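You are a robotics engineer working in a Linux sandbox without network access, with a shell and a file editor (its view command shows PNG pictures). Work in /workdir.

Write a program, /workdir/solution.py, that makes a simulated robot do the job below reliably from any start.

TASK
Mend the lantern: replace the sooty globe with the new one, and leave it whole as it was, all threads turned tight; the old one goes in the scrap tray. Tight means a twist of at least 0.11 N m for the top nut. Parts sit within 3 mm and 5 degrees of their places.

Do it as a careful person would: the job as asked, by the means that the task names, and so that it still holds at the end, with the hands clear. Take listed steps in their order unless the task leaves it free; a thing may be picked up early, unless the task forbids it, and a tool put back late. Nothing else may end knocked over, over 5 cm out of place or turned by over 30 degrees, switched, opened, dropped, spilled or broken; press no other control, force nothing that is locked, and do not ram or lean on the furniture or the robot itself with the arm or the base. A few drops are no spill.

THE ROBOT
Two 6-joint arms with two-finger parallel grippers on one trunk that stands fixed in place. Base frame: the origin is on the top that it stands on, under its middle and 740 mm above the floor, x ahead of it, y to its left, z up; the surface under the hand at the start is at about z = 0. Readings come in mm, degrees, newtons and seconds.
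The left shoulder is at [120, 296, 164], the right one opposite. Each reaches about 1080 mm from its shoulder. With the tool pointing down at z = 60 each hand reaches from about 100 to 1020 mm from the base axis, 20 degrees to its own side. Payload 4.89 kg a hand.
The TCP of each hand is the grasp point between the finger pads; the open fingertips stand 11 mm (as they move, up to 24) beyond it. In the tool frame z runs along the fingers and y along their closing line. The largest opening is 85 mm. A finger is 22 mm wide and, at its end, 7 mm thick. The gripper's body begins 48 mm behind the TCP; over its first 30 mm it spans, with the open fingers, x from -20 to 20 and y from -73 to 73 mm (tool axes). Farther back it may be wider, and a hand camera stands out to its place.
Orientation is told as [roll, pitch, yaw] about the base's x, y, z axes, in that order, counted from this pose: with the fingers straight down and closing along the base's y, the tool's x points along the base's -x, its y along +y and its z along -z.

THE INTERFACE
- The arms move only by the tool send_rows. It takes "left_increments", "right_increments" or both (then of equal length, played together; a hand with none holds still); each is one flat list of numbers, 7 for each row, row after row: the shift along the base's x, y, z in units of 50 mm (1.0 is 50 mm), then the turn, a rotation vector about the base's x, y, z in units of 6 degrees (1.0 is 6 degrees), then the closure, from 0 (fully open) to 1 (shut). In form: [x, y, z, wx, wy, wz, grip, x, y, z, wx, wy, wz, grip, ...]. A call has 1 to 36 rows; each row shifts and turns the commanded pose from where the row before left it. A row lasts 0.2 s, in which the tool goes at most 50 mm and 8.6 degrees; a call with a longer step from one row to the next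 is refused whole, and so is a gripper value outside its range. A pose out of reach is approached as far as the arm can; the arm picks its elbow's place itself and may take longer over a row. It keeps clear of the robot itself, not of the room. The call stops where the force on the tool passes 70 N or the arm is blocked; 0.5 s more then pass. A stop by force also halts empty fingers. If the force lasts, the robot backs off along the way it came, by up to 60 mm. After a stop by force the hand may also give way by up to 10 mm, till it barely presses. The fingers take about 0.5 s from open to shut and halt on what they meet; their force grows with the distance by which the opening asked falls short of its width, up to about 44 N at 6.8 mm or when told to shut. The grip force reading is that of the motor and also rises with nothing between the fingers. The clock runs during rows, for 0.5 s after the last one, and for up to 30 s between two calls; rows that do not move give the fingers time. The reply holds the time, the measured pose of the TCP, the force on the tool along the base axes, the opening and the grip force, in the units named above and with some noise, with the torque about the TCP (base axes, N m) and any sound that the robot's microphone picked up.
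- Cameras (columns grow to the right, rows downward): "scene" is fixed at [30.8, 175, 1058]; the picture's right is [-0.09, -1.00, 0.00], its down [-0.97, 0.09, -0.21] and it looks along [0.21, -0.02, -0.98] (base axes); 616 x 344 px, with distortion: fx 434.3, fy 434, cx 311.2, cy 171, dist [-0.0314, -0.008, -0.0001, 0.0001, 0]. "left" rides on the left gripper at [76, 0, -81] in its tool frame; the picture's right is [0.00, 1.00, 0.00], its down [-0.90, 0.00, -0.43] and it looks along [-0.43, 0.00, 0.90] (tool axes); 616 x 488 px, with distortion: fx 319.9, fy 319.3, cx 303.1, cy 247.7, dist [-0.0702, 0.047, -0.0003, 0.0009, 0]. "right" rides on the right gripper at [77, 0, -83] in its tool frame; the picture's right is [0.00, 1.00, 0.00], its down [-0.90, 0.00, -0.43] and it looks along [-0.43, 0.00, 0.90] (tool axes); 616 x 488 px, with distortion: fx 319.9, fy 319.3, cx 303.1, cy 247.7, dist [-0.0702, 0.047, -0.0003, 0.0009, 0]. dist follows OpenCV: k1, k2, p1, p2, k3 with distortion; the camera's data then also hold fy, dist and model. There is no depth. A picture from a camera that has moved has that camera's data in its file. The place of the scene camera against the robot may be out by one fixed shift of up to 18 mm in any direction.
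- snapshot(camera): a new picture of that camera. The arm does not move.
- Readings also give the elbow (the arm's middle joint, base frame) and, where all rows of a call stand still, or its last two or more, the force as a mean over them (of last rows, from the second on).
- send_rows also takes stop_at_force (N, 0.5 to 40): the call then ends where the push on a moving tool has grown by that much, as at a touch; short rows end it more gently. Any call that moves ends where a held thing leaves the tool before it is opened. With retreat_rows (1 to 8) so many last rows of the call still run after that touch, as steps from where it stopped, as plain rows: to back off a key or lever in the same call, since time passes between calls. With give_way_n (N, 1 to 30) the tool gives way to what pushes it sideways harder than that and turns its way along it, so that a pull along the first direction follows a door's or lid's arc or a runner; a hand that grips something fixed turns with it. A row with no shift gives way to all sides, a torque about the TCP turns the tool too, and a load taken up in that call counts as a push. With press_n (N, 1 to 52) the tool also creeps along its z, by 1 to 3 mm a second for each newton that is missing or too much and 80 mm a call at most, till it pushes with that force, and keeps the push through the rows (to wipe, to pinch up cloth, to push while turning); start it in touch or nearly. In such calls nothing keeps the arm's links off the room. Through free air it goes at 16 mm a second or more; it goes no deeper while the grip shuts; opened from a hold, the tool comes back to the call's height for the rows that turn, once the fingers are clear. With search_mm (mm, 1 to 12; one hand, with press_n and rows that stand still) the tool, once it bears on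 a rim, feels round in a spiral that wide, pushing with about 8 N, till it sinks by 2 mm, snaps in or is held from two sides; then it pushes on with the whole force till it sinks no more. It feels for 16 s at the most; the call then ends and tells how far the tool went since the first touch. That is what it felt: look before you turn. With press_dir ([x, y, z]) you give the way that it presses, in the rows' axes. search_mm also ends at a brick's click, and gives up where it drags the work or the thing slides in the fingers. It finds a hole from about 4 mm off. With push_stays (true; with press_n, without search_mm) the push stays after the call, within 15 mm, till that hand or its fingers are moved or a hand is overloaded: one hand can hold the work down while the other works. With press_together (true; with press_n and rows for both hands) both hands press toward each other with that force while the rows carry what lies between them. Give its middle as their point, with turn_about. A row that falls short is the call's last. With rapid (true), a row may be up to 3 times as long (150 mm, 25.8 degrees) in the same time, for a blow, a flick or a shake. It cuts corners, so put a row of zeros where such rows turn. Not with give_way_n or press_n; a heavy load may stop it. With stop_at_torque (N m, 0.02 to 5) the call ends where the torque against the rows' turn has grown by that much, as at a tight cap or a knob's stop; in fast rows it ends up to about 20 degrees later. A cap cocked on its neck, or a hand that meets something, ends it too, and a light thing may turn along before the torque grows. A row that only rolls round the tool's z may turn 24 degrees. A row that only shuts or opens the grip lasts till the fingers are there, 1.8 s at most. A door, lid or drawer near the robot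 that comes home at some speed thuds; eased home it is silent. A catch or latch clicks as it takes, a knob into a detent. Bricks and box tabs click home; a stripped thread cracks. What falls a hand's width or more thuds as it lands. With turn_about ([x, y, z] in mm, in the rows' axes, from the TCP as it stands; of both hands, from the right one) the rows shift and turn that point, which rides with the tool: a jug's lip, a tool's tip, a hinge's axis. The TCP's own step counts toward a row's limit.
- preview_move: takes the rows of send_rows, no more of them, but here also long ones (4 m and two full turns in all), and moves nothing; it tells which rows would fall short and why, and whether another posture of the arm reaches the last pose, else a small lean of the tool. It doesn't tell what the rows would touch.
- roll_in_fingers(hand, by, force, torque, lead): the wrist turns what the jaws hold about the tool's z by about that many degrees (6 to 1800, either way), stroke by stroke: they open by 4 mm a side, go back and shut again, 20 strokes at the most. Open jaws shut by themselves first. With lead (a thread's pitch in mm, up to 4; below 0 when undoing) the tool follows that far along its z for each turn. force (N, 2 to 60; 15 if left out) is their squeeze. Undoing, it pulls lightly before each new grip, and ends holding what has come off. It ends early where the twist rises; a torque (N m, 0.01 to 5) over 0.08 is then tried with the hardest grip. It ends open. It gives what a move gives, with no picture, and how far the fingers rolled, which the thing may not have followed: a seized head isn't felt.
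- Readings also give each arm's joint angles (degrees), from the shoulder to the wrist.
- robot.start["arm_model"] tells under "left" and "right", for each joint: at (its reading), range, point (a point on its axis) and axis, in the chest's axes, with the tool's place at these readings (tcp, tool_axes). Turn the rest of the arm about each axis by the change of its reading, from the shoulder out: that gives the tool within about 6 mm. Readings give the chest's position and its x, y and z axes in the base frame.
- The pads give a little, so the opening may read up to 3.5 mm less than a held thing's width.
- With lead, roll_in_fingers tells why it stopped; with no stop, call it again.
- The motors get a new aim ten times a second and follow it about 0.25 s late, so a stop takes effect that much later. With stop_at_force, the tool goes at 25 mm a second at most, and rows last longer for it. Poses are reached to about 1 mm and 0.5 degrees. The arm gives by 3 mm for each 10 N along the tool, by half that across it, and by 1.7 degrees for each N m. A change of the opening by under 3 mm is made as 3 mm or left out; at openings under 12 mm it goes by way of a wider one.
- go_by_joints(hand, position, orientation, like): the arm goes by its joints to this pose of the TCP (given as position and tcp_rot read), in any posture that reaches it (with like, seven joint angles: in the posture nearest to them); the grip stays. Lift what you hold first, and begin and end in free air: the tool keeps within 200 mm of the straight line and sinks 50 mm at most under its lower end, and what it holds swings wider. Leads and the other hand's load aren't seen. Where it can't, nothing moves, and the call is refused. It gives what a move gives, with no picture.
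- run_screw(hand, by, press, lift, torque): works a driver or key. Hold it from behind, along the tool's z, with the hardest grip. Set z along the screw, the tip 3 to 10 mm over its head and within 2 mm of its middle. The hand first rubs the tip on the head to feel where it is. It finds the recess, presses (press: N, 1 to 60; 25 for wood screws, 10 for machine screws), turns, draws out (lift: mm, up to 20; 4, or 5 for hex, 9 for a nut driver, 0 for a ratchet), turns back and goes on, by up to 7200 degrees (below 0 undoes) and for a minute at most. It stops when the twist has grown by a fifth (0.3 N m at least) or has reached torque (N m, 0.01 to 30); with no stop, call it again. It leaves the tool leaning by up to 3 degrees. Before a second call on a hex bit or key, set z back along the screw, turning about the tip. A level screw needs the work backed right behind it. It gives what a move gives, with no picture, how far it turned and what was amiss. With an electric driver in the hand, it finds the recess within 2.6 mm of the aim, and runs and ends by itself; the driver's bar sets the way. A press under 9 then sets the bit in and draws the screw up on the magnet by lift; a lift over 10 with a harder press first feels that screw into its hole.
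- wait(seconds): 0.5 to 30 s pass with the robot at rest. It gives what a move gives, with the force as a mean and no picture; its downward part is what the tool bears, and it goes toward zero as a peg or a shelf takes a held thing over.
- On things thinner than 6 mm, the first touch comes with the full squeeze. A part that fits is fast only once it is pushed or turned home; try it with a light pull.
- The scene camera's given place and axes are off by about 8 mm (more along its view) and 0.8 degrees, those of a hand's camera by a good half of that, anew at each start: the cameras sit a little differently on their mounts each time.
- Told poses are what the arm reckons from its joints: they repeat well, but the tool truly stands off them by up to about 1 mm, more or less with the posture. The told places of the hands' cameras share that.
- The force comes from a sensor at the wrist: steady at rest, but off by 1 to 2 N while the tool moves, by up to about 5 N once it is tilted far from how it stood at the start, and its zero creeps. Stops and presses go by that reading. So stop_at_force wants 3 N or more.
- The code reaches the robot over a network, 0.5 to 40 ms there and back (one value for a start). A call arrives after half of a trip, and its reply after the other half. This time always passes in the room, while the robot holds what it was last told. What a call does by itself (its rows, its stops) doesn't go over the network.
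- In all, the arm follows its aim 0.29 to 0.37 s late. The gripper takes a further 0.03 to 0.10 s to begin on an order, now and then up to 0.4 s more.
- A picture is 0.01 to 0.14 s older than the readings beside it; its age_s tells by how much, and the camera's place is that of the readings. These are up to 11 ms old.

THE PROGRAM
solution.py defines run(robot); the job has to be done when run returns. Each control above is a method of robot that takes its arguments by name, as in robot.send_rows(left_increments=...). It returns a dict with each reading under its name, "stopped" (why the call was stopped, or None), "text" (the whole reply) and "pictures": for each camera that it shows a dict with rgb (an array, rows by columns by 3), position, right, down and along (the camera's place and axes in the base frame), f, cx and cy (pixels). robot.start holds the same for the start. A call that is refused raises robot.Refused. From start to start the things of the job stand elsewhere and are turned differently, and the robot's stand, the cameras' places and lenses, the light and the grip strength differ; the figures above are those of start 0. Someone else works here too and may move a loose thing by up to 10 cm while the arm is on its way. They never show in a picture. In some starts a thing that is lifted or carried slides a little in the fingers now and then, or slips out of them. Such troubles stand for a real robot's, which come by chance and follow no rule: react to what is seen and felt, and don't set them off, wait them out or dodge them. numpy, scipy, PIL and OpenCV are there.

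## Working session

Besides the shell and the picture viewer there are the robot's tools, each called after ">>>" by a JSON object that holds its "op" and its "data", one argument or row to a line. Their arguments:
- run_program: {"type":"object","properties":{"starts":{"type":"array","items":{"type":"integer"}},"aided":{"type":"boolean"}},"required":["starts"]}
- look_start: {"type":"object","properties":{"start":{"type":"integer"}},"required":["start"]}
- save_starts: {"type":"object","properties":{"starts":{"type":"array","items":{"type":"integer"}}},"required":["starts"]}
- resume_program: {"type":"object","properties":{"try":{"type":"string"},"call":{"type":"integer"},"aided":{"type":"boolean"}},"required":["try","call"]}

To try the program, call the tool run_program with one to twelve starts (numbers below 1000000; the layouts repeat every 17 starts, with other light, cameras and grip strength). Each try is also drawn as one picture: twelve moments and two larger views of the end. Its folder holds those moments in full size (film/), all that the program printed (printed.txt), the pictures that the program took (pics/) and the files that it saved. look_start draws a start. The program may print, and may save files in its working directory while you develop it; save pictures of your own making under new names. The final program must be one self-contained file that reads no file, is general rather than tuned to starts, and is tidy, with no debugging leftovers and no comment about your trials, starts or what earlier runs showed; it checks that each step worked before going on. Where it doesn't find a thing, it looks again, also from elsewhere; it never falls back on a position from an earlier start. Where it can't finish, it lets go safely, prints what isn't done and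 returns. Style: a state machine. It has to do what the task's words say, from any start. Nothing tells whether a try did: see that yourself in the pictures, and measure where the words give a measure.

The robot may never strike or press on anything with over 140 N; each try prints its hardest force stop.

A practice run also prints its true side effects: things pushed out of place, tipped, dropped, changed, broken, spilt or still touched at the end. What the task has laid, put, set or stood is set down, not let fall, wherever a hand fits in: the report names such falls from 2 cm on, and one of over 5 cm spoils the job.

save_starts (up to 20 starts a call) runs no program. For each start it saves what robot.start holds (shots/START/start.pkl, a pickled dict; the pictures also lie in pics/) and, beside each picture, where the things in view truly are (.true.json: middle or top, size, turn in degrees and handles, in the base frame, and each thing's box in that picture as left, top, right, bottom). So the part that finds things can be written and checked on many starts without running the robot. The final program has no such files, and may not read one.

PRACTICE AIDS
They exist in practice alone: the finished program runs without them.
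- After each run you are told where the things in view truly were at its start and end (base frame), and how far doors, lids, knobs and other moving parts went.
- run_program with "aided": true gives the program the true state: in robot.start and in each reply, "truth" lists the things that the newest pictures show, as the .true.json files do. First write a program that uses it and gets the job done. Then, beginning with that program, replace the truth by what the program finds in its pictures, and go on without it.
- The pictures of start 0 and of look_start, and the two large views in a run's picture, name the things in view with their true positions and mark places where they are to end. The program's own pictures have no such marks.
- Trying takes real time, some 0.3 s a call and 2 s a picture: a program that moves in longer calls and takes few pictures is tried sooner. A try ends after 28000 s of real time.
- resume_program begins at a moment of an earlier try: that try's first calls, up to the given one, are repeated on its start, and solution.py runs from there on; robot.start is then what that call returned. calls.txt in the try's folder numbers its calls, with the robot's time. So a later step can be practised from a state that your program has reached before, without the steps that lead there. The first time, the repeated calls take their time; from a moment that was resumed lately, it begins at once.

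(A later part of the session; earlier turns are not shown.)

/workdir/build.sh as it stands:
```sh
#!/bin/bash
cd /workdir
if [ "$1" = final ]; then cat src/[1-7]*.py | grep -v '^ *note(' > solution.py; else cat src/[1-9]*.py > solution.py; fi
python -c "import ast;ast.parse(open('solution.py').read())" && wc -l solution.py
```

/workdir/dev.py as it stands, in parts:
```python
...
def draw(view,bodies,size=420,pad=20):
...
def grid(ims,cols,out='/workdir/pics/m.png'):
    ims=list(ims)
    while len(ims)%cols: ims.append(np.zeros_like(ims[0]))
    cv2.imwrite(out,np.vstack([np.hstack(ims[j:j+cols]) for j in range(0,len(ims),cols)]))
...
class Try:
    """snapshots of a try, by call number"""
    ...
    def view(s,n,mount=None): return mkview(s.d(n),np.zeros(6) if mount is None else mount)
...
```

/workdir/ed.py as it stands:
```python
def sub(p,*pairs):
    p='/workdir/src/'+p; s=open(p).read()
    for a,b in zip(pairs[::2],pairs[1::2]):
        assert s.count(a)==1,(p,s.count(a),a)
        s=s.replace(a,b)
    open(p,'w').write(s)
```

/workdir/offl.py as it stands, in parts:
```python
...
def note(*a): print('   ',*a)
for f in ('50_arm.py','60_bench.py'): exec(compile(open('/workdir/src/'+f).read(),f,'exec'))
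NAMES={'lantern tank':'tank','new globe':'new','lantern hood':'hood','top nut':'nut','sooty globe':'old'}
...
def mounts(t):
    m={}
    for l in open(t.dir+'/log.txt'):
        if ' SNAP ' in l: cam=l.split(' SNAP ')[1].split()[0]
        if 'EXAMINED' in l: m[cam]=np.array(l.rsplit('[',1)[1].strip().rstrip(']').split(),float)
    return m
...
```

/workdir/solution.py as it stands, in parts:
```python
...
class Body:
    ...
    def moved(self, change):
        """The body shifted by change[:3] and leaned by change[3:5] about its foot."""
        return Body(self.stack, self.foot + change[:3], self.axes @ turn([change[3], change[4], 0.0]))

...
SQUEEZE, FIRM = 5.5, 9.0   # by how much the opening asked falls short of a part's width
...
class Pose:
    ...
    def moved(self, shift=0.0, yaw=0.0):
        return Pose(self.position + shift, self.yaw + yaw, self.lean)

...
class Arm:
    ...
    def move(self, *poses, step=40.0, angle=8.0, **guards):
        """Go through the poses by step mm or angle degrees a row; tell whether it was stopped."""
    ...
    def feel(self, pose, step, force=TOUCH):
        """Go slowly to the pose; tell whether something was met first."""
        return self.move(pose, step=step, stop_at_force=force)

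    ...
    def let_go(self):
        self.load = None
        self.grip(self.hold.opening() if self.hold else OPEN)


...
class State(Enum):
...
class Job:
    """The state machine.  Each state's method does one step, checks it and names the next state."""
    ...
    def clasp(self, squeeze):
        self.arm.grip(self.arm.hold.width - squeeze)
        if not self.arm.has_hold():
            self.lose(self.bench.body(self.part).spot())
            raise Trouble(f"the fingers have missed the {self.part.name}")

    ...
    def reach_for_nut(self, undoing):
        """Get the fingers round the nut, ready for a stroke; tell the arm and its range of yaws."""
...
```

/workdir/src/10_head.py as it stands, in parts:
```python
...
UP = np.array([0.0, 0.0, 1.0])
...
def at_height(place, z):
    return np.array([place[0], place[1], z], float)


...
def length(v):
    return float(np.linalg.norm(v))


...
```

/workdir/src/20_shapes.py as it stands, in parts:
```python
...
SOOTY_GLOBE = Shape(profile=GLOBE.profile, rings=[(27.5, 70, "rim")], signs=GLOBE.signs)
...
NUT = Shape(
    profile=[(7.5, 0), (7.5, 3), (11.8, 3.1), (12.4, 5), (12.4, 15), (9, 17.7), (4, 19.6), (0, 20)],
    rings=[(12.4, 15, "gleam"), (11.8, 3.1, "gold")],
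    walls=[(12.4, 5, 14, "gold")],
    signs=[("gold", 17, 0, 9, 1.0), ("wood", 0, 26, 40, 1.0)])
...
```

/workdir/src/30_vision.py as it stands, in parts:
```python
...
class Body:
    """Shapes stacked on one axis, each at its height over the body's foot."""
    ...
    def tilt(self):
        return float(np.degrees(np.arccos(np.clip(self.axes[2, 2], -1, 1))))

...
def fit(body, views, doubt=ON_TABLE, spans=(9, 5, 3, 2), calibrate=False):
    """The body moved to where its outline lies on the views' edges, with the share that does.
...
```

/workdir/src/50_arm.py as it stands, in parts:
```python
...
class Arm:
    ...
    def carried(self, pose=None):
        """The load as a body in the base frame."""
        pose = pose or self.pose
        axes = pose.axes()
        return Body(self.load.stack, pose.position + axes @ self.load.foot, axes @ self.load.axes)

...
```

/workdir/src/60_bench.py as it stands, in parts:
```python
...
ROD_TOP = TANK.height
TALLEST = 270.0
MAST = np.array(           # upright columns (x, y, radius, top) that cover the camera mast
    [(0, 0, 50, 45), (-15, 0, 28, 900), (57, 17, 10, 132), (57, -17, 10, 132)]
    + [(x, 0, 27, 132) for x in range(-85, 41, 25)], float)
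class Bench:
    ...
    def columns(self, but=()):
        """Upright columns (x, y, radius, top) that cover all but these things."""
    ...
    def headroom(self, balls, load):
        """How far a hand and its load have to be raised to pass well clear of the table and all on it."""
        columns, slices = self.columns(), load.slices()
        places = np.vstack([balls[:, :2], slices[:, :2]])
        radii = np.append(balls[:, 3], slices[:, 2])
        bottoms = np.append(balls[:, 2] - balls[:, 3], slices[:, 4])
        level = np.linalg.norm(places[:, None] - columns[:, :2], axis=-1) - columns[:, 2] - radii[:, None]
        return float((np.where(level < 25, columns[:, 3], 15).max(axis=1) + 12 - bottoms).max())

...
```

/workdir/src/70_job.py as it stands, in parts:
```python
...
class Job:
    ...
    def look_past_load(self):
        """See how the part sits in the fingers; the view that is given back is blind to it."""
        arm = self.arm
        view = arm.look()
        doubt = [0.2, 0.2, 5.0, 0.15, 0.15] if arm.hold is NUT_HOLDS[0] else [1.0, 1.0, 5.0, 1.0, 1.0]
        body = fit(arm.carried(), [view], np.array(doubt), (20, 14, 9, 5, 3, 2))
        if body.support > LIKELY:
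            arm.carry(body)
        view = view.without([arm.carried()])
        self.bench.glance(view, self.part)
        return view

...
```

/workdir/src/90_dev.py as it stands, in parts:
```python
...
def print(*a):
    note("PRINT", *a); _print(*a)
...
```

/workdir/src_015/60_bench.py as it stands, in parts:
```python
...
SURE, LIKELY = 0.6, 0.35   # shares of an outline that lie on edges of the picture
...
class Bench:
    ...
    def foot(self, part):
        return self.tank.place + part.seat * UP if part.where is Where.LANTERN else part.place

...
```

View /workdir/runs/025_start42/film.png

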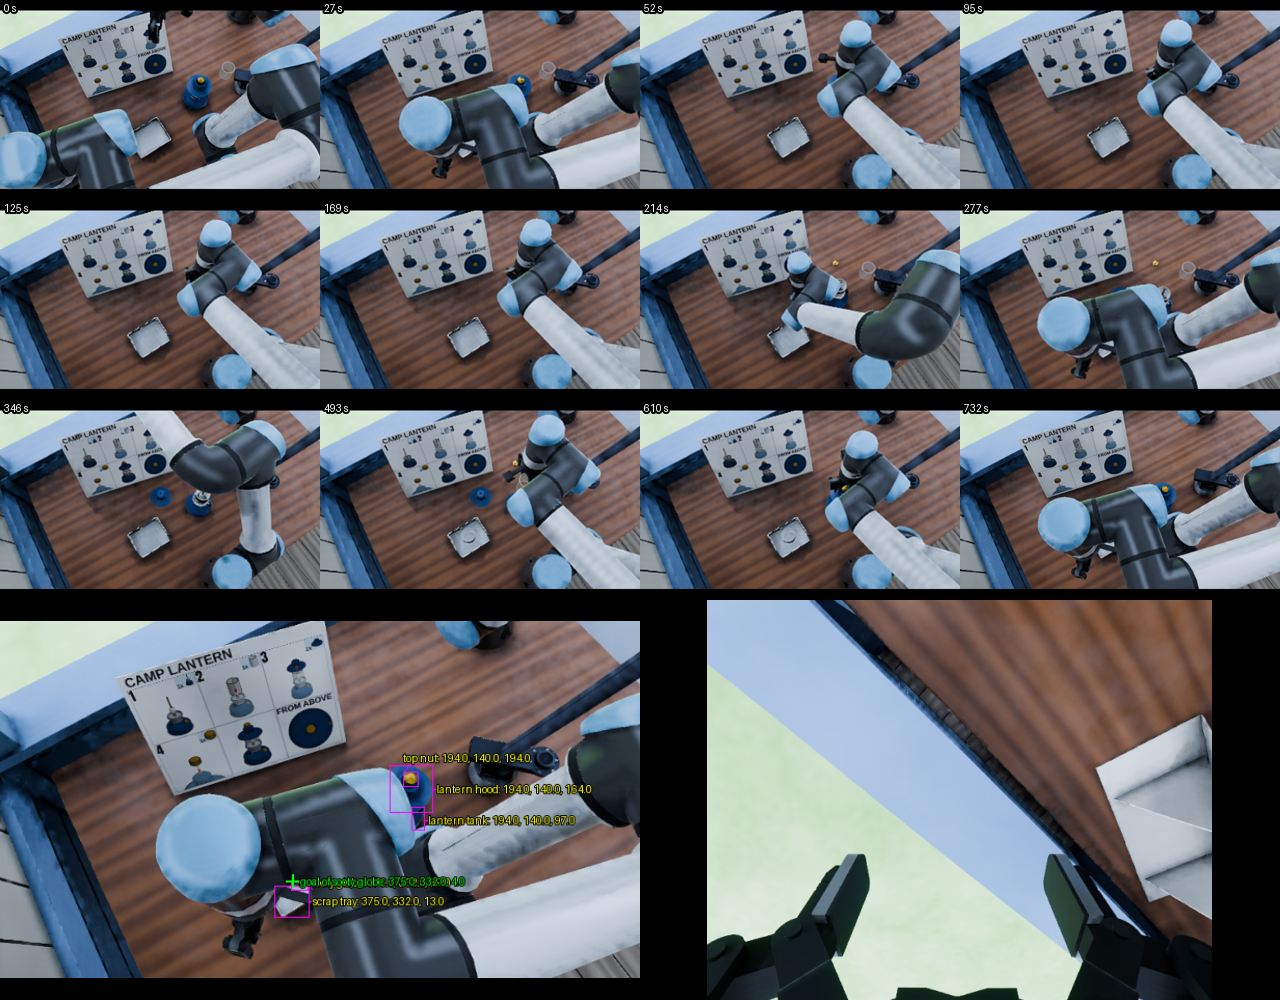

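```bash
cd /workdir && python lg.py 025_start42 119 140 250; sed -n 152p runs/025_start42/log.txt | cut -c200-600
```

```text
119 229.4 take/close_in/feel l x18 {saf: 3.5} [215.3,109.6,152.6] [0.1,0.2,-45.0] F[0.7,-0.3,0.4] T-0.01 g85.0/0.2
120 take..close_in SNAP 
 * follow v1 2 58 [215.04 109.51 0. ] d [-0.32 0.12 0. ] sup 0.83
121 230.6 take/close_in/settle l x2 [215.3,109.6,152.7] [0.1,0.2,-45.0] F[0.6,-0.3,0.4] T-0.01 g85.0/0.2
122 231.7 take/close_in/settle l x2 [214.4,109.4,152.6] [0.1,0.2,-45.1] F[0.7,-0.3,0.2] T0.01 g85.0/0.0
123 232.8 take/close_in/settle l x2 [215.4,109.5,151.4] [0.1,0.2,-45.0] F[0.6,-0.1,0.2] T0.01 g85.0/0.0
124 234.8 take/clasp/grip l x2 [215.4,109.5,151.8] [0.1,0.2,-45.1] F[0.1,-0.2,0.4] T0.0 g57.0/42.8
125 take../draw_clear/feel l x30 {saf: 4.5} [215.0,109.5,267.4] [0.1,0.1,-45.1] F[0.4,0.2,-0.6] T-0.02 g57.0/33.6
126 take..past_load SNAP soo[215,109,218]y-65t0
 * look_past_load v1 1 29 [212.63 111.82 207.74] d [-2.1 2.39 8.34] lean [-4.36 -4.32] sup 0.11
 * choose -20.85 [0. 0. 0.] room 40.00
 * choose -20.85 [0. 0. 0.] room 40.00
129 245.7 scrap/tr l x21 [321.9,192.2,141.1] [-0.9,-0.5,-34.6] F[3.4,1.2,11.3] T0.14 g66.8/40.8 STOP 13 force on
 * PRINT scrap: the part has slipped out of the left hand
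130 247.9 recover/let_go/grip l x2 [322.6,191.8,142.7] [-1.3,-0.3,-34.5] F[0.1,-0.7,1.3] T0.06 g85.0/0.1
131 250.0 recover/rise l x7 [320.4,191.2,319.5] [0.7,0.0,-35.1] F[0.1,0.3,-0.1] T-0.03 g85.0/0.0
132 survey../use/tr l x11 [368.1,439.1,399.8] [0.7,0.0,-0.4] F[0.3,-0.3,-0.1] T-0.01 g85.0/0.2
133 survey../use/tr l x2 [370.0,439.7,399.7] [0.3,-0.2,0.1] F[0.7,-0.5,0.3] T-0.01 g85.0/0.1
135 256.2 survey/look_round/tr r x7 [329.7,-299.9,400.8] [-0.4,29.9,-0.2] F[1.2,0.0,-1.5] T-0.09 g85.0/0.1
136 survey..ook_round SNAP tank[197,140,97]y-100t0 soo[196,140,119]y-12t0
137 survey../use/tr r x7 [369.8,-439.7,400.4] [-0.4,0.0,-0.2] F[0.3,0.2,0.0] T-0.02 g85.0/0.1
139 261.5 survey/look_round/tr l x12 [329.7,140.0,399.5] [0.2,30.1,0.0] F[0.6,0.4,-0.1] T-0.04 g85.0/0.1
140 survey..ook_round SNAP 
eadings are from after the stop); the commanded pose is now the me
```

```bash
cd /workdir && grep -h "fit look_past_load" runs/02[5]_*/log.txt runs/019_*/log.txt runs/017_*/log.txt | awk '{gsub(/[\[\]]/," "); print $6, $13, $18}' | python -c "
import sys,collections
import numpy as np
d=collections.defaultdict(list)
for l in sys.stdin:
    r,dz,s=l.split(); d[r].append((float(dz),float(s)))
for r,v in d.items():
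    v=np.array(v); print(r,len(v),'sup pct',np.percentile(v[:,1],[0,5,20,50]).round(2),'dz',np.sort(v[np.abs(v[:,0])>2.5,0]).round(1), 'low',np.sort(v[v[:,1]<0.45,1]))
"; cat > /tmp/v.py <<'EOF'
import sys; sys.path.insert(0,'/workdir')
from offl import *
t=Try('025_start42'); m=mounts(t)['left']; v=t.view(126,m)
ims=[]
for dz in (0,7,14,21):
    b=fit(Body([(SOOTY_GLOBE,0)],np.array([214.7,109.4,199.4-dz])),[v],np.array([1,1,5,1,1.]),(20,14,9,5,3,2))
    print(dz,b.foot,b.support,b.tilt()); ims.append(draw(v,[b],300,60))
grid(ims,4)
EOF
python /tmp/v.py
```

```text
12 126 sup pct [0.18 0.24 0.38 0.55] dz [-4.1 -4.  -3.5 -3.2 -3.2 -3. ] low [0.18 0.19 0.19 0.22 0.23 0.24 0.24 0.25 0.25 0.27 0.27 0.28 0.29 0.3
 0.31 0.32 0.32 0.32 0.32 0.32 0.34 0.35 0.36 0.37 0.37 0.38 0.38 0.38
 0.38 0.38 0.39 0.4  0.4  0.41 0.41 0.41 0.42 0.43 0.43 0.44]
49 99 sup pct [0.73 0.78 0.81 0.84] dz [-6.3 -5.7] low []
29 99 sup pct [0.11 0.71 0.78 0.97] dz [-3.   8.3] low [0.11]
0 [212.68 111.8  207.13] 0.05714285714285714 5.926550668601917
7 [214.75 109.52 183.12] 0.9782608695652174 0.2892223775882066
14 [214.8  109.47 183.06] 0.9782608695652174 0.3227833706444749
21 [214.85 109.42 183.02] 0.9782608695652174 0.3542384666973475
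```

View /workdir/pics/m.png

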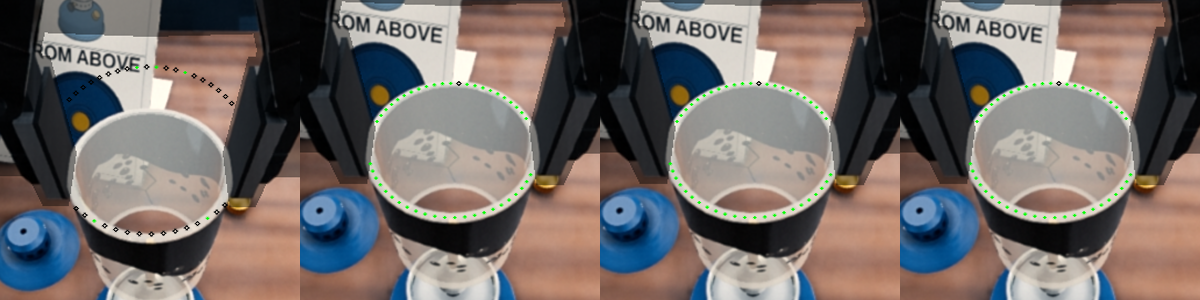

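```bash
cd /workdir && cat > /tmp/e.py <<'EOF'
from ed import sub
sub('60_bench.py',
'''        return float((np.where(level < 25, columns[:, 3], 15).max(axis=1) + 12 - bottoms).max())''',
'''        return float((np.where(level < 25, columns[:, 3], 0).max(axis=1) + LEEWAY - bottoms).max())''',
'''TALLEST = 270.0
''','''TALLEST = 270.0
LEEWAY = 27.0              # more than a part can slide down in the fingers and still be held
''')
sub('70_job.py',
'''        body = fit(arm.carried(), [view], np.array(doubt), (20, 14, 9, 5, 3, 2))
        if body.support > LIKELY:
''','''        known = arm.carried()
        fits = [fit(replace(known, foot=known.foot - slide * UP), [view], np.array(doubt), (20, 14, 9, 5, 3, 2))
                for slide in (0, 8, 16)]
        body = max(fits, key=lambda body: body.support - 0.005 * length(body.foot - known.foot))
        if body.support > LIKELY:
''')
EOF
python /tmp/e.py; ./build.sh; cat > /tmp/v.py <<'EOF'
import sys; sys.path.insert(0,'/workdir')
from offl import *
ims=[]
for s in range(34,46):
    t=Try(f'025_start{s}'); m=mounts(t)
    for n in sorted(t.snaps):
        if 'look_past_load' not in t.who[n]: continue
        d=t.snaps[n]
        if d['gap']>30 or d['cam'] not in m: continue
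        x=[x for x in d['truth'] if x['name']=='top nut']
        if not x: continue
        v=t.view(n,m[d['cam']]); pos=np.array(d['pos']); true=x[0]['centre'][2]-10-pos[2]
        fits=[fit(Body([(NUT,0)],pos-(27+sl)*UP),[v],np.array([.2,.2,5,.15,.15]),(20,14,9,5,3,2)) for sl in (0,8,16)]
        print(s,n,'true',round(true,1),[(round(b.foot[2]-pos[2],1),round(b.support,2)) for b in fits])
        if len(ims)<12 and n%3==0: ims.append(draw(v,[Body([(NUT,0)],at_height(pos,pos[2]+true))],300,15))
grid(ims,4)
EOF
python /tmp/v.py | awk 'NR%2==0' | sed 's/np.float64//g'
```

```text
1815 solution.py
34 82 true -27.3 [((-28.4), 0.44), ((-28.6), 0.38), ((-28.6), 0.44)]
34 211 true -26.9 [((-26.2), 0.73), ((-26.3), 0.73), ((-43.6), 0.24)]
35 81 true -27.8 [((-27.8), 0.38), ((-27.8), 0.41), ((-42.6), 0.1)]
35 206 true -26.5 [((-24.8), 0.44), ((-24.9), 0.44), ((-34.1), 0.18)]
36 85 true -26.4 [((-26.1), 0.68), ((-26.1), 0.68), ((-41.8), 0.12)]
36 248 true -27.0 [((-26.3), 0.49), ((-26.3), 0.49), ((-39.3), 0.21)]
37 94 true -27.7 [((-29.6), 0.34), ((-29.8), 0.32), ((-30.1), 0.42)]
37 227 true -26.8 [((-27.0), 0.53), ((-27.0), 0.53), ((-43.6), 0.15)]
38 81 true -26.5 [((-30.9), 0.35), ((-30.9), 0.32), ((-31.1), 0.41)]
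38 215 true -26.6 [((-26.3), 0.55), ((-26.4), 0.58), ((-42.8), 0.19)]
39 81 true -30.8 [((-29.0), 0.55), ((-29.0), 0.56), ((-29.1), 0.56)]
39 202 true -27.4 [((-26.3), 0.42), ((-40.9), 0.21), ((-41.8), 0.23)]
40 80 true -27.6 [((-28.5), 0.55), ((-28.6), 0.61), ((-28.7), 0.63)]
40 208 true -27.0 [((-27.2), 0.49), ((-27.2), 0.49), ((-42.4), 0.16)]
41 91 true -27.8 [((-26.0), 0.81), ((-26.1), 0.84), ((-26.1), 0.84)]
41 223 true -29.5 [((-29.5), 0.55), ((-41.2), 0.24), ((-44.5), 0.17)]
42 81 true -26.5 [((-25.6), 0.7), ((-25.7), 0.7), ((-40.4), 0.21)]
42 345 true -26.9 [((-26.1), 0.54), ((-26.1), 0.51), ((-40.8), 0.21)]
43 78 true -28.0 [((-27.2), 0.49), ((-27.3), 0.46), ((-27.4), 0.46)]
43 204 true -27.0 [((-26.2), 0.42), ((-26.3), 0.5), ((-26.4), 0.44)]
44 88 true -27.2 [((-31.1), 0.43), ((-31.3), 0.46), ((-31.2), 0.49)]
44 215 true -27.3 [((-27.8), 0.62), ((-27.8), 0.59), ((-27.9), 0.59)]
45 80 true -26.9 [((-27.5), 0.54), ((-27.6), 0.54), ((-27.6), 0.54)]
45 203 true -27.3 [((-24.8), 0.49), ((-24.8), 0.46), ((-40.7), 0.26)]
```

View /workdir/pics/m.png

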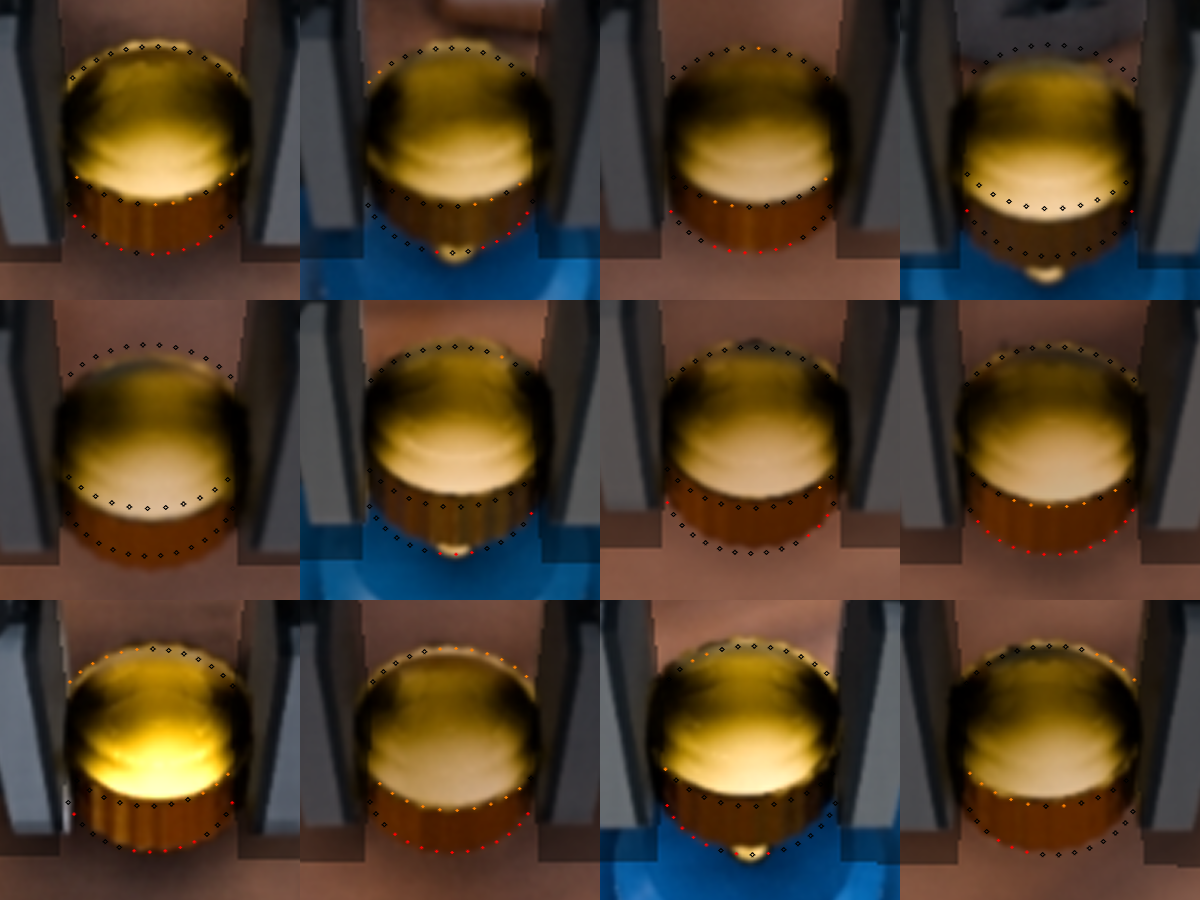

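>>> {"op": "run_program", "data": {
  "starts": [46,47,48,49,50,51,52,53,54,55,56,57],
  "aided": true
}}

```text
start 46: the program ran to its end; ended at 668 s after 374 calls; force stops 0; side effects: none; picture: runs/026_start46/film.png
truly, at the start (base frame, mm): lantern tank middle [206.0, 155.0, 97.0], turned -168.0 degrees; new globe middle [181.0, -94.0, 35.0], turned 15.0 degrees; lantern hood middle [206.0, 155.0, 165.0], turned -168.0 degrees; top nut middle [206.0, 155.0, 194.0], turned -168.0 degrees; sooty globe middle [206.0, 155.0, 119.0], turned -168.0 degrees; scrap tray top [445.0, 403.0, 4.0], turned -135.0 degrees
truly, at the end (base frame, mm): lantern tank middle [202.0, 156.0, 97.0], turned -169.0 degrees; new globe middle [202.0, 156.0, 119.0], turned 37.0 degrees; lantern hood middle [202.0, 156.0, 164.0], turned -173.0 degrees; top nut middle [202.0, 156.0, 194.0], turned -9.0 degrees; sooty globe middle [445.0, 404.0, 39.0], turned -147.0 degrees; scrap tray top [445.0, 403.0, 4.0], turned -135.0 degrees; scrap tray middle [445.0, 403.0, 13.0], turned -135.0 degrees
unscrew: the nut does not come off
The lantern is mended.
375 calls 1307 s

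start 47: the program ran to its end; ended at 639 s after 365 calls; force stops 0; side effects: none; picture: runs/026_start47/film.png
truly, at the start (base frame, mm): lantern tank middle [287.0, 135.0, 97.0], turned -73.0 degrees; new globe middle [49.0, 114.0, 35.0], turned -126.0 degrees; lantern hood middle [287.0, 135.0, 165.0], turned -73.0 degrees; top nut middle [287.0, 135.0, 194.0], turned -73.0 degrees; scrap tray top [445.0, 403.0, 4.0], turned -135.0 degrees; lantern leaflet middle [679.0, 149.0, 133.0], turned -134.0 degrees; scrap tray middle [445.0, 403.0, 13.0], turned -135.0 degrees
truly, at the end (base frame, mm): lantern tank middle [287.0, 132.0, 97.0], turned -74.0 degrees; lantern hood middle [287.0, 132.0, 164.0], turned 21.0 degrees; top nut middle [287.0, 132.0, 194.0], turned 141.0 degrees; sooty globe middle [447.0, 401.0, 39.0], turned -56.0 degrees; scrap tray top [445.0, 403.0, 4.0], turned -135.0 degrees; scrap tray middle [445.0, 403.0, 13.0], turned -135.0 degrees
unscrew: the nut does not come off
The lantern is mended.
366 calls 1219 s

start 48: the program ran to its end; ended at 552 s after 318 calls; force stops 0; side effects: none; picture: runs/026_start48/film.png
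truly, at the start (base frame, mm): lantern tank middle [207.0, 47.0, 97.0], turned -109.0 degrees; new globe middle [295.0, -127.0, 35.0], turned 3.0 degrees; lantern hood middle [207.0, 47.0, 165.0], turned -109.0 degrees; top nut middle [207.0, 47.0, 194.0], turned -109.0 degrees; scrap tray top [280.0, 350.0, 4.0], turned -90.0 degrees; lantern leaflet middle [562.0, 404.0, 133.0], turned -91.0 degrees
truly, at the end (base frame, mm): lantern tank middle [205.0, 46.0, 97.0], turned -112.0 degrees; lantern hood middle [205.0, 46.0, 164.0], turned -96.0 degrees; top nut middle [205.0, 46.0, 194.0], turned 152.0 degrees; sooty globe middle [279.0, 349.0, 39.0], turned -79.0 degrees; scrap tray top [280.0, 350.0, 4.0], turned -90.0 degrees; lantern leaflet middle [562.0, 404.0, 133.0], turned -91.0 degrees; scrap tray middle [280.0, 350.0, 13.0], turned -90.0 degrees
The lantern is mended.
319 calls 1102 s

start 49: the program ran to its end; ended at 556 s after 319 calls; force stops 0; side effects: none; picture: runs/026_start49/film.png
truly, at the start (base frame, mm): lantern tank middle [193.0, 47.0, 97.0], turned -146.0 degrees; new globe middle [73.0, -87.0, 35.0], turned 46.0 degrees; lantern hood middle [193.0, 47.0, 165.0], turned -146.0 degrees; top nut middle [193.0, 47.0, 194.0], turned -146.0 degrees; sooty globe middle [193.0, 47.0, 119.0], turned -146.0 degrees; scrap tray top [304.0, 262.0, 4.0], turned -135.0 degrees; lantern leaflet middle [547.0, 22.0, 133.0], turned -152.0 degrees
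truly, at the end (base frame, mm): lantern tank middle [197.0, 48.0, 97.0], turned -140.0 degrees; new globe middle [197.0, 48.0, 119.0], turned 37.0 degrees; lantern hood middle [197.0, 48.0, 164.0], turned -153.0 degrees; top nut middle [197.0, 48.0, 194.0], turned -28.0 degrees; sooty globe middle [306.0, 264.0, 39.0], turned -94.0 degrees; scrap tray top [304.0, 262.0, 4.0], turned -135.0 degrees; scrap tray middle [304.0, 262.0, 13.0], turned -135.0 degrees
The lantern is mended.
320 calls 1063 s

start 50: the program ran to its end; ended at 561 s after 324 calls; force stops 0; side effects: none; picture: runs/026_start50/film.png
truly, at the start (base frame, mm): lantern tank middle [249.0, -3.0, 97.0], turned -67.0 degrees; new globe middle [140.0, -173.0, 35.0], turned -132.0 degrees; lantern hood middle [249.0, -3.0, 165.0], turned -67.0 degrees; top nut middle [249.0, -3.0, 194.0], turned -67.0 degrees; sooty globe middle [249.0, -3.0, 119.0], turned -67.0 degrees; scrap tray top [375.0, 332.0, 4.0], turned -135.0 degrees; lantern leaflet middle [670.0, 185.0, 133.0], turned -137.0 degrees; scrap tray middle [375.0, 332.0, 13.0], turned -135.0 degrees
truly, at the end (base frame, mm): lantern tank middle [256.0, -2.0, 97.0], turned -71.0 degrees; lantern hood middle [255.0, -2.0, 164.0], turned -71.0 degrees; top nut middle [256.0, -2.0, 194.0], turned -21.0 degrees; sooty globe middle [376.0, 333.0, 39.0], turned -25.0 degrees; scrap tray top [375.0, 332.0, 4.0], turned -135.0 degrees; scrap tray middle [375.0, 332.0, 13.0], turned -135.0 degrees
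The lantern is mended.
325 calls 1088 s

start 51: the program ran to its end; ended at 506 s after 297 calls; force stops 0; side effects: none; picture: runs/026_start51/film.png
truly, at the start (base frame, mm): lantern tank middle [203.0, 116.0, 97.0], turned -94.0 degrees; new globe middle [294.0, -84.0, 35.0], turned -116.0 degrees; lantern hood middle [203.0, 116.0, 165.0], turned -94.0 degrees; top nut middle [203.0, 116.0, 194.0], turned -94.0 degrees; sooty globe middle [203.0, 116.0, 119.0], turned -94.0 degrees; scrap tray top [280.0, 450.0, 4.0], turned -90.0 degrees; lantern leaflet middle [562.0, 295.0, 133.0], turned -74.0 degrees
truly, at the end (base frame, mm): sooty globe middle [276.0, 447.0, 39.0], turned -60.0 degrees; scrap tray top [280.0, 450.0, 4.0], turned -90.0 degrees; lantern leaflet middle [562.0, 295.0, 133.0], turned -74.0 degrees; scrap tray middle [280.0, 450.0, 13.0], turned -90.0 degrees
The lantern is mended.
298 calls 910 s

start 52: the program ran to its end; ended at 499 s after 289 calls; force stops 0; side effects: none; picture: runs/026_start52/film.png
truly, at the start (base frame, mm): lantern tank middle [205.0, 12.0, 97.0], turned -112.0 degrees; new globe middle [341.0, -254.0, 35.0], turned -153.0 degrees; lantern hood middle [205.0, 12.0, 165.0], turned -112.0 degrees; top nut middle [205.0, 12.0, 194.0], turned -112.0 degrees; sooty globe middle [205.0, 12.0, 119.0], turned -112.0 degrees; scrap tray top [230.0, 300.0, 4.0], turned -90.0 degrees; lantern leaflet middle [582.0, 356.0, 133.0], turned -91.0 degrees
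truly, at the end (base frame, mm): lantern tank middle [209.0, 12.0, 97.0], turned -114.0 degrees; new globe middle [209.0, 12.0, 119.0], turned -149.0 degrees; lantern hood middle [209.0, 12.0, 164.0], turned -124.0 degrees; sooty globe middle [229.0, 300.0, 39.0], turned -104.0 degrees; scrap tray top [230.0, 300.0, 4.0], turned -90.0 degrees; lantern leaflet middle [582.0, 356.0, 133.0], turned -91.0 degrees; scrap tray middle [230.0, 300.0, 13.0], turned -90.0 degrees
The lantern is mended.
290 calls 918 s

start 53: the program ran to its end; ended at 661 s after 389 calls; force stops 0; side effects: none; picture: runs/026_start53/film.png
truly, at the start (base frame, mm): lantern tank middle [299.0, -58.0, 97.0], turned -126.0 degrees; new globe middle [228.0, -249.0, 35.0], turned 33.0 degrees; lantern hood middle [299.0, -58.0, 165.0], turned -126.0 degrees; top nut middle [299.0, -58.0, 194.0], turned -126.0 degrees; sooty globe middle [299.0, -58.0, 119.0], turned -126.0 degrees; lantern leaflet middle [629.0, 155.0, 133.0], turned -89.0 degrees
truly, at the end (base frame, mm): lantern tank middle [304.0, -62.0, 97.0], turned -134.0 degrees; new globe middle [304.0, -63.0, 119.0], turned 46.0 degrees; lantern hood middle [304.0, -62.0, 164.0], turned -137.0 degrees; top nut middle [304.0, -62.0, 194.0], turned 88.0 degrees; sooty globe middle [231.0, 199.0, 39.0], turned -102.0 degrees; scrap tray top [230.0, 200.0, 4.0], turned -90.0 degrees
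take: there is no room round the top nut any more
The lantern is mended.
390 calls 1150 s

start 54: the program ran to its end; ended at 515 s after 298 calls; force stops 0; side effects: none; picture: runs/026_start54/film.png
truly, at the start (base frame, mm): lantern tank middle [161.0, 127.0, 97.0], turned -91.0 degrees; new globe middle [204.0, -34.0, 35.0], turned 99.0 degrees; lantern hood middle [161.0, 127.0, 165.0], turned -91.0 degrees; top nut middle [161.0, 127.0, 194.0], turned -91.0 degrees; sooty globe middle [161.0, 127.0, 119.0], turned -91.0 degrees; scrap tray top [280.0, 450.0, 4.0], turned -90.0 degrees; lantern leaflet middle [619.0, 384.0, 133.0], turned -106.0 degrees
truly, at the end (base frame, mm): lantern tank middle [164.0, 124.0, 97.0], turned -96.0 degrees; new globe middle [164.0, 124.0, 119.0], turned 109.0 degrees; lantern hood middle [164.0, 124.0, 164.0], turned -91.0 degrees; top nut middle [164.0, 124.0, 194.0], turned 132.0 degrees; sooty globe middle [278.0, 449.0, 39.0], turned -62.0 degrees; scrap tray top [280.0, 450.0, 4.0], turned -90.0 degrees; lantern leaflet middle [619.0, 384.0, 133.0], turned -106.0 degrees; scrap tray middle [280.0, 450.0, 13.0], turned -90.0 degrees
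The lantern is mended.
299 calls 951 s

start 55: the program ran to its end; ended at 517 s after 301 calls; force stops 0; side effects: none; picture: runs/026_start55/film.png
truly, at the start (base frame, mm): lantern tank middle [223.0, 199.0, 97.0], turned -165.0 degrees; new globe middle [141.0, 48.0, 35.0], turned 125.0 degrees; lantern hood middle [223.0, 199.0, 165.0], turned -165.0 degrees; top nut middle [223.0, 199.0, 194.0], turned -165.0 degrees; sooty globe middle [223.0, 199.0, 119.0], turned -165.0 degrees; scrap tray top [445.0, 403.0, 4.0], turned -135.0 degrees; lantern leaflet middle [623.0, 162.0, 133.0], turned -117.0 degrees; scrap tray middle [445.0, 403.0, 13.0], turned -135.0 degrees
truly, at the end (base frame, mm): lantern tank middle [222.0, 198.0, 97.0], turned -165.0 degrees; new globe middle [222.0, 197.0, 119.0], turned 158.0 degrees; lantern hood middle [222.0, 198.0, 164.0], turned -158.0 degrees; top nut middle [222.0, 198.0, 194.0], turned -52.0 degrees; sooty globe middle [446.0, 403.0, 39.0], turned -146.0 degrees; scrap tray top [445.0, 403.0, 4.0], turned -135.0 degrees; scrap tray middle [445.0, 403.0, 13.0], turned -135.0 degrees
The lantern is mended.
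302 calls 965 s

start 56: the program ran to its end; ended at 579 s after 344 calls; force stops 0; side effects: none; picture: runs/026_start56/film.png
truly, at the start (base frame, mm): lantern tank middle [337.0, 168.0, 97.0], turned -169.0 degrees; new globe middle [164.0, 102.0, 35.0], turned -106.0 degrees; lantern hood middle [337.0, 168.0, 165.0], turned -169.0 degrees; top nut middle [337.0, 168.0, 194.0], turned -169.0 degrees; scrap tray top [445.0, 403.0, 4.0], turned -135.0 degrees; lantern leaflet middle [660.0, 158.0, 133.0], turned -137.0 degrees
truly, at the end (base frame, mm): lantern tank middle [336.0, 166.0, 97.0], turned -170.0 degrees; lantern hood middle [336.0, 167.0, 164.0], turned 177.0 degrees; top nut middle [336.0, 166.0, 194.0], turned -45.0 degrees; sooty globe middle [448.0, 402.0, 39.0], turned -167.0 degrees; scrap tray top [445.0, 403.0, 4.0], turned -135.0 degrees; scrap tray middle [445.0, 403.0, 13.0], turned -135.0 degrees
take: there is no room round the top nut any more
The lantern is mended.
345 calls 1001 s

start 57: the program ran to its end; ended at 522 s after 295 calls; force stops 0; side effects: none; picture: runs/026_start57/film.png
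truly, at the start (base frame, mm): lantern tank middle [177.0, 12.0, 97.0], turned -163.0 degrees; new globe middle [110.0, -125.0, 35.0], turned -75.0 degrees; lantern hood middle [177.0, 12.0, 165.0], turned -163.0 degrees; top nut middle [177.0, 12.0, 194.0], turned -163.0 degrees; scrap tray top [304.0, 262.0, 4.0], turned -135.0 degrees; lantern leaflet middle [590.0, 75.0, 133.0], turned -144.0 degrees; scrap tray middle [304.0, 262.0, 13.0], turned -135.0 degrees
truly, at the end (base frame, mm): lantern tank middle [173.0, 12.0, 97.0], turned -167.0 degrees; new globe middle [174.0, 13.0, 119.0], turned -62.0 degrees; lantern hood middle [173.0, 12.0, 164.0], turned -45.0 degrees; top nut middle [173.0, 12.0, 194.0], turned 61.0 degrees; sooty globe middle [305.0, 264.0, 39.0], turned -126.0 degrees; scrap tray top [304.0, 262.0, 4.0], turned -135.0 degrees; scrap tray middle [304.0, 262.0, 13.0], turned -135.0 degrees
The lantern is mended.
296 calls 960 s
```

```bash
cd /workdir && for s in 46 47; do echo == $s; grep "holds_fast/feel\|unscrew/stroke\|unscrew/regrip/clasp\|does not come" runs/026_start$s/log.txt | sed -n '8,60p' | sed 's/unscrew\///; s/{.*}//; s/stopped in row \([0-9]*\).*: the \([a-z]* [a-z]*\).*/STOP \1 \2/' | cut -c1-150; done
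```

```text
== 46
59 111.8 regrip/clasp/grip/move l x2  [204.0, 155.7, 214.6] [0.0, 0.1, 174.6] F[0.7, 0.3, -0.1] T-0.02 g24.4/23.0 
60 117.8 stroke/move l x27  [204.2, 155.8, 215.4] [-0.1, -0.1, 114.4] F[1.9, 3.8, 2.9] T-0.01 g24.4/23.0 
63 125.8 regrip/clasp/grip/move l x2  [204.2, 155.7, 213.9] [0.0, -0.2, 174.6] F[0.4, 0.4, -0.4] T0.0 g24.4/22.6 
64 131.8 stroke/move l x27  [204.7, 155.8, 214.1] [0.0, -0.1, 114.5] F[0.0, 3.8, 3.1] T-0.03 g24.4/22.4 
67 139.1 regrip/clasp/grip/move l x2  [204.0, 155.6, 214.7] [0.0, -0.3, 174.5] F[0.5, 0.5, -0.2] T-0.01 g24.4/23.0 
68 145.2 stroke/move l x27  [204.3, 156.2, 215.4] [0.1, 0.0, 114.2] F[-0.8, 2.9, 5.4] T-0.02 g24.4/23.2 
69 146.2 holds_fast/feel/move l x14  [204.3, 156.2, 215.4] [0.0, -0.1, 114.2] F[0.3, 0.7, 0.1] T0.01 g24.4/22.6 STOP 2 force on
73 153.9 regrip/clasp/grip/move l x2  [204.3, 155.6, 217.1] [0.0, -0.3, 174.5] F[0.5, 0.0, -0.3] T-0.01 g24.4/23.4 
74 160.0 stroke/move l x27  [204.3, 155.8, 217.3] [0.0, -0.2, 114.7] F[-0.1, 0.1, 5.4] T-0.01 g24.4/23.8 
75 161.0 holds_fast/feel/move l x14  [204.2, 155.7, 217.3] [-0.1, -0.2, 114.5] F[0.3, -0.4, 0.0] T0.0 g24.4/22.7 STOP 3 force on
79 169.0 regrip/clasp/grip/move l x2  [203.9, 155.5, 216.7] [0.0, -0.2, 174.4] F[0.3, 0.0, -0.2] T0.0 g24.4/23.0 
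80 175.0 stroke/move l x27  [204.7, 155.8, 216.7] [0.0, -0.2, 114.6] F[0.3, 0.8, 5.6] T-0.01 g24.4/23.1 
81 176.1 holds_fast/feel/move l x14  [204.1, 155.8, 216.7] [0.0, -0.2, 114.7] F[0.6, 0.3, -0.1] T0.0 g24.4/23.2 STOP 3 force on
85 183.9 regrip/clasp/grip/move l x2  [203.9, 155.5, 217.1] [0.1, -0.2, 174.0] F[0.6, 0.1, -0.1] T-0.01 g24.4/23.2 
86 189.9 stroke/move l x27  [204.6, 155.9, 217.1] [0.1, -0.2, 114.1] F[-0.7, 1.1, 6.1] T-0.02 g24.4/23.4 
87 191.0 holds_fast/feel/move l x14  [204.6, 155.8, 217.1] [0.1, -0.2, 114.1] F[0.7, 0.0, 0.1] T0.0 g24.4/22.7 STOP 3 force on
91 199.2 regrip/clasp/grip/move l x2  [204.1, 155.7, 216.8] [0.2, -0.1, 174.5] F[0.5, 0.1, -0.3] T0.0 g24.4/23.4 
92 205.2 stroke/move l x27  [204.4, 155.6, 216.8] [0.2, -0.2, 114.6] F[-0.3, 1.5, 5.9] T0.0 g24.4/22.9 
93 206.2 holds_fast/feel/move l x14  [204.4, 155.6, 216.8] [0.2, -0.1, 114.7] F[0.6, 0.4, 0.3] T0.0 g24.4/23.3 STOP 2 force on
97 213.6 regrip/clasp/grip/move l x2  [204.1, 155.4, 217.3] [0.0, -0.2, 174.2] F[0.2, 0.2, 0.1] T0.0 g24.4/23.0 
98 219.6 stroke/move l x27  [204.3, 155.9, 217.3] [-0.1, -0.2, 114.4] F[-0.2, 0.5, 5.4] T-0.02 g24.4/23.7 
99 220.7 holds_fast/feel/move l x14  [204.3, 155.9, 217.3] [-0.1, -0.2, 114.3] F[0.3, -0.1, 0.3] T-0.01 g24.4/23.1 STOP 3 force on
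103 228.3 regrip/clasp/grip/move l x2  [204.0, 155.2, 216.7] [0.1, -0.3, 174.5] F[0.3, 0.2, -0.3] T0.01 g24.4/23.2 
      * PRINT unscrew: the nut does not come off
137 288.6 stroke/move l x22  [204.4, 155.4, 217.0] [0.1, -0.2, 115.2] F[-0.6, 4.4, 5.9] T-0.01 g24.4/24.9 
138 289.6 holds_fast/feel/move l x14  [204.3, 155.9, 216.9] [0.1, -0.3, 115.4] F[-0.5, 2.4, 0.1] T-0.01 g24.4/24.7 STOP 2 force on
142 297.8 regrip/clasp/grip/move l x2  [204.0, 154.8, 216.9] [0.2, -0.3, 174.6] F[0.3, -0.1, 0.0] T0.01 g24.4/23.0 
143 303.8 stroke/move l x27  [204.4, 155.3, 216.6] [0.1, -0.3, 114.6] F[-0.3, 4.0, 5.3] T0.01 g24.4/23.3 
144 304.9 holds_fast/feel/move l x14  [204.4, 155.4, 216.6] [0.1, -0.2, 114.7] F[0.3, 0.3, 0.2] T0.0 g24.4/23.0 STOP 3 force on
148 313.0 regrip/clasp/grip/move l x2  [204.1, 154.8, 217.0] [0.0, -0.2, 174.7] F[0.3, 0.2, -0.3] T-0.01 g24.4/23.1 
149 319.1 stroke/move l x27  [204.3, 155.0, 217.1] [-0.1, -0.3, 114.8] F[0.1, 3.5, 3.0] T0.0 g24.4/22.8 
150 322.5 holds_fast/feel/move l x14  [204.5, 155.1, 221.9] [-0.1, -0.3, 114.8] F[0.6, -0.1, -1.4] T-0.02 g24.4/22.8 
295 516.8 thread/holds_fast/feel/move l x14  [202.5, 155.2, 216.5] [0.2, -0.6, 174.8] F[-1.0, -2.0, -0.1] T0.0 g24.4/23.4 STOP 3 force on
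== 47
61 111.8 regrip/clasp/grip/move l x2  [287.0, 134.0, 212.8] [0.0, -0.1, 179.7] F[1.2, -2.1, -0.2] T-0.01 g24.6/18.6 
62 117.8 stroke/move l x27  [286.9, 134.1, 213.3] [0.1, 0.3, 119.6] F[1.0, -3.1, 2.4] T-0.02 g24.6/18.9 
65 124.6 regrip/clasp/grip/move l x2  [287.1, 134.2, 214.1] [0.0, 0.1, 179.8] F[0.0, -2.0, 2.4] T-0.01 g24.6/18.5 
66 130.6 stroke/move l x27  [287.0, 134.3, 215.0] [0.1, 0.3, 120.1] F[0.1, -3.6, 3.8] T-0.02 g24.6/19.2 
69 137.6 regrip/clasp/grip/move l x2  [286.9, 134.2, 214.7] [-0.1, 0.1, 179.6] F[0.3, -1.6, -0.2] T0.0 g24.6/19.1 
70 143.6 stroke/move l x27  [286.9, 134.3, 215.3] [-0.1, 0.2, 119.7] F[-0.3, 0.0, 3.0] T-0.02 g24.6/19.0 
71 144.7 holds_fast/feel/move l x14  [286.9, 134.3, 215.3] [-0.1, 0.2, 119.5] F[0.1, 0.1, 0.0] T0.01 g24.6/19.4 STOP 3 force on
75 152.1 regrip/clasp/grip/move l x2  [287.1, 134.2, 217.0] [0.0, -0.2, 179.5] F[0.9, 0.0, -0.3] T-0.02 g24.6/19.6 
76 158.2 stroke/move l x27  [287.1, 134.4, 217.2] [-0.1, -0.1, 119.9] F[-0.4, 0.3, 5.1] T-0.01 g24.6/18.9 
77 159.2 holds_fast/feel/move l x14  [287.1, 134.4, 217.2] [-0.1, -0.1, 120.0] F[0.4, 0.2, 0.7] T-0.01 g24.6/19.3 STOP 3 force on
81 166.8 regrip/clasp/grip/move l x2  [286.7, 134.6, 217.1] [0.0, 0.0, 179.2] F[0.0, -0.3, -0.2] T-0.01 g24.6/19.1 
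82 172.8 stroke/move l x27  [287.2, 134.4, 217.1] [0.0, 0.1, 119.2] F[-1.0, 0.4, 6.6] T-0.03 g24.6/19.2 
83 173.9 holds_fast/feel/move l x14  [287.1, 134.5, 217.1] [0.0, 0.1, 119.1] F[0.5, 0.1, 0.7] T-0.01 g24.6/19.5 STOP 3 force on
87 181.5 regrip/clasp/grip/move l x2  [287.1, 134.4, 216.9] [0.0, 0.0, 179.7] F[0.7, -0.1, 0.1] T-0.01 g24.6/18.8 
88 187.6 stroke/move l x27  [287.2, 134.3, 216.9] [0.0, 0.1, 120.1] F[-0.3, 0.9, 5.5] T0.0 g24.6/19.8 
89 188.6 holds_fast/feel/move l x14  [287.2, 134.3, 216.9] [0.0, 0.1, 120.2] F[0.8, -0.6, 0.2] T-0.01 g24.6/18.6 STOP 3 force on
93 196.1 regrip/clasp/grip/move l x2  [287.1, 134.5, 216.9] [-0.2, -0.2, 179.2] F[0.7, -0.4, 0.0] T0.0 g24.6/19.3 
94 202.2 stroke/move l x27  [287.1, 134.4, 216.8] [-0.2, 0.0, 119.5] F[-0.1, -0.5, 3.0] T0.0 g24.6/20.2 
95 203.2 holds_fast/feel/move l x14  [287.1, 134.4, 216.8] [-0.1, 0.0, 119.5] F[0.2, -0.5, 0.2] T0.0 g24.6/19.4 STOP 3 force on
99 210.7 regrip/clasp/grip/move l x2  [286.9, 134.6, 216.8] [0.0, -0.1, 179.3] F[0.5, 0.7, -0.3] T0.0 g24.6/19.5 
100 216.7 stroke/move l x27  [287.2, 134.3, 216.8] [0.0, 0.0, 119.5] F[0.0, -0.1, 3.1] T-0.01 g24.6/18.9 
101 217.7 holds_fast/feel/move l x14  [287.2, 134.3, 216.8] [0.0, 0.0, 119.5] F[0.9, -0.2, 0.4] T-0.01 g24.6/19.1 STOP 3 force on
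105 225.2 regrip/clasp/grip/move l x2  [287.2, 134.8, 216.8] [0.0, 0.0, 179.4] F[0.3, -0.6, 0.3] T0.0 g24.6/20.0 
      * PRINT unscrew: the nut does not come off
140 285.0 stroke/move l x22  [287.2, 134.2, 217.1] [0.0, -0.1, 119.9] F[-1.0, 0.6, 3.7] T-0.01 g24.6/24.8 
141 286.1 holds_fast/feel/move l x14  [287.2, 134.2, 217.1] [0.0, -0.1, 119.7] F[-0.5, 0.2, 0.7] T-0.01 g24.6/24.3 STOP 3 force on
145 293.5 regrip/clasp/grip/move l x2  [287.1, 134.1, 216.9] [0.0, -0.1, 179.7] F[0.5, -1.0, 0.5] T0.0 g24.6/20.0 
146 299.5 stroke/move l x27  [287.3, 134.2, 216.8] [0.0, 0.0, 120.0] F[-0.4, 0.1, 2.3] T-0.01 g24.6/18.9 
147 302.9 holds_fast/feel/move l x14  [287.1, 134.2, 221.8] [0.0, 0.0, 120.0] F[-0.1, -0.6, -0.5] T-0.01 g24.6/19.2 
284 485.7 thread/holds_fast/feel/move l x14  [287.6, 134.1, 215.6] [0.0, 0.0, 179.4] F[1.7, -0.7, 0.3] T-0.02 g24.6/19.6 STOP 3 force on
```

```bash
cd /workdir && ./build.sh && cat >> solution.py <<'EOF'

def unscrew(self):
    arm, low, high = self.reach_for_nut(undoing=True)
    print("open", arm.force)
    self.clasp(SQUEEZE)
    start = arm.aim
    out = []
    for dz in (0, 0.5, 1, 1.5, 2, 2.5, 3, 4, 6, 0):
        arm.move(start.moved(dz * UP)); out.append((dz, round(arm.pose.position[2] - start.position[2], 1), round(arm.force[2], 1)))
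    print(str(out).replace("np.float64", ""))
    for force in (3.0, 4.0):
        for k in range(2):
            arm.move(start)
            print(force, arm.feel(start.moved(6 * UP), 0.5, force=force), round(arm.pose.position[2] - start.position[2], 1), arm.force[2])
    arm.move(start)
    arm.let_go()
    return State.DONE
Job.unscrew = unscrew
EOF
```

```text
1815 solution.py
```

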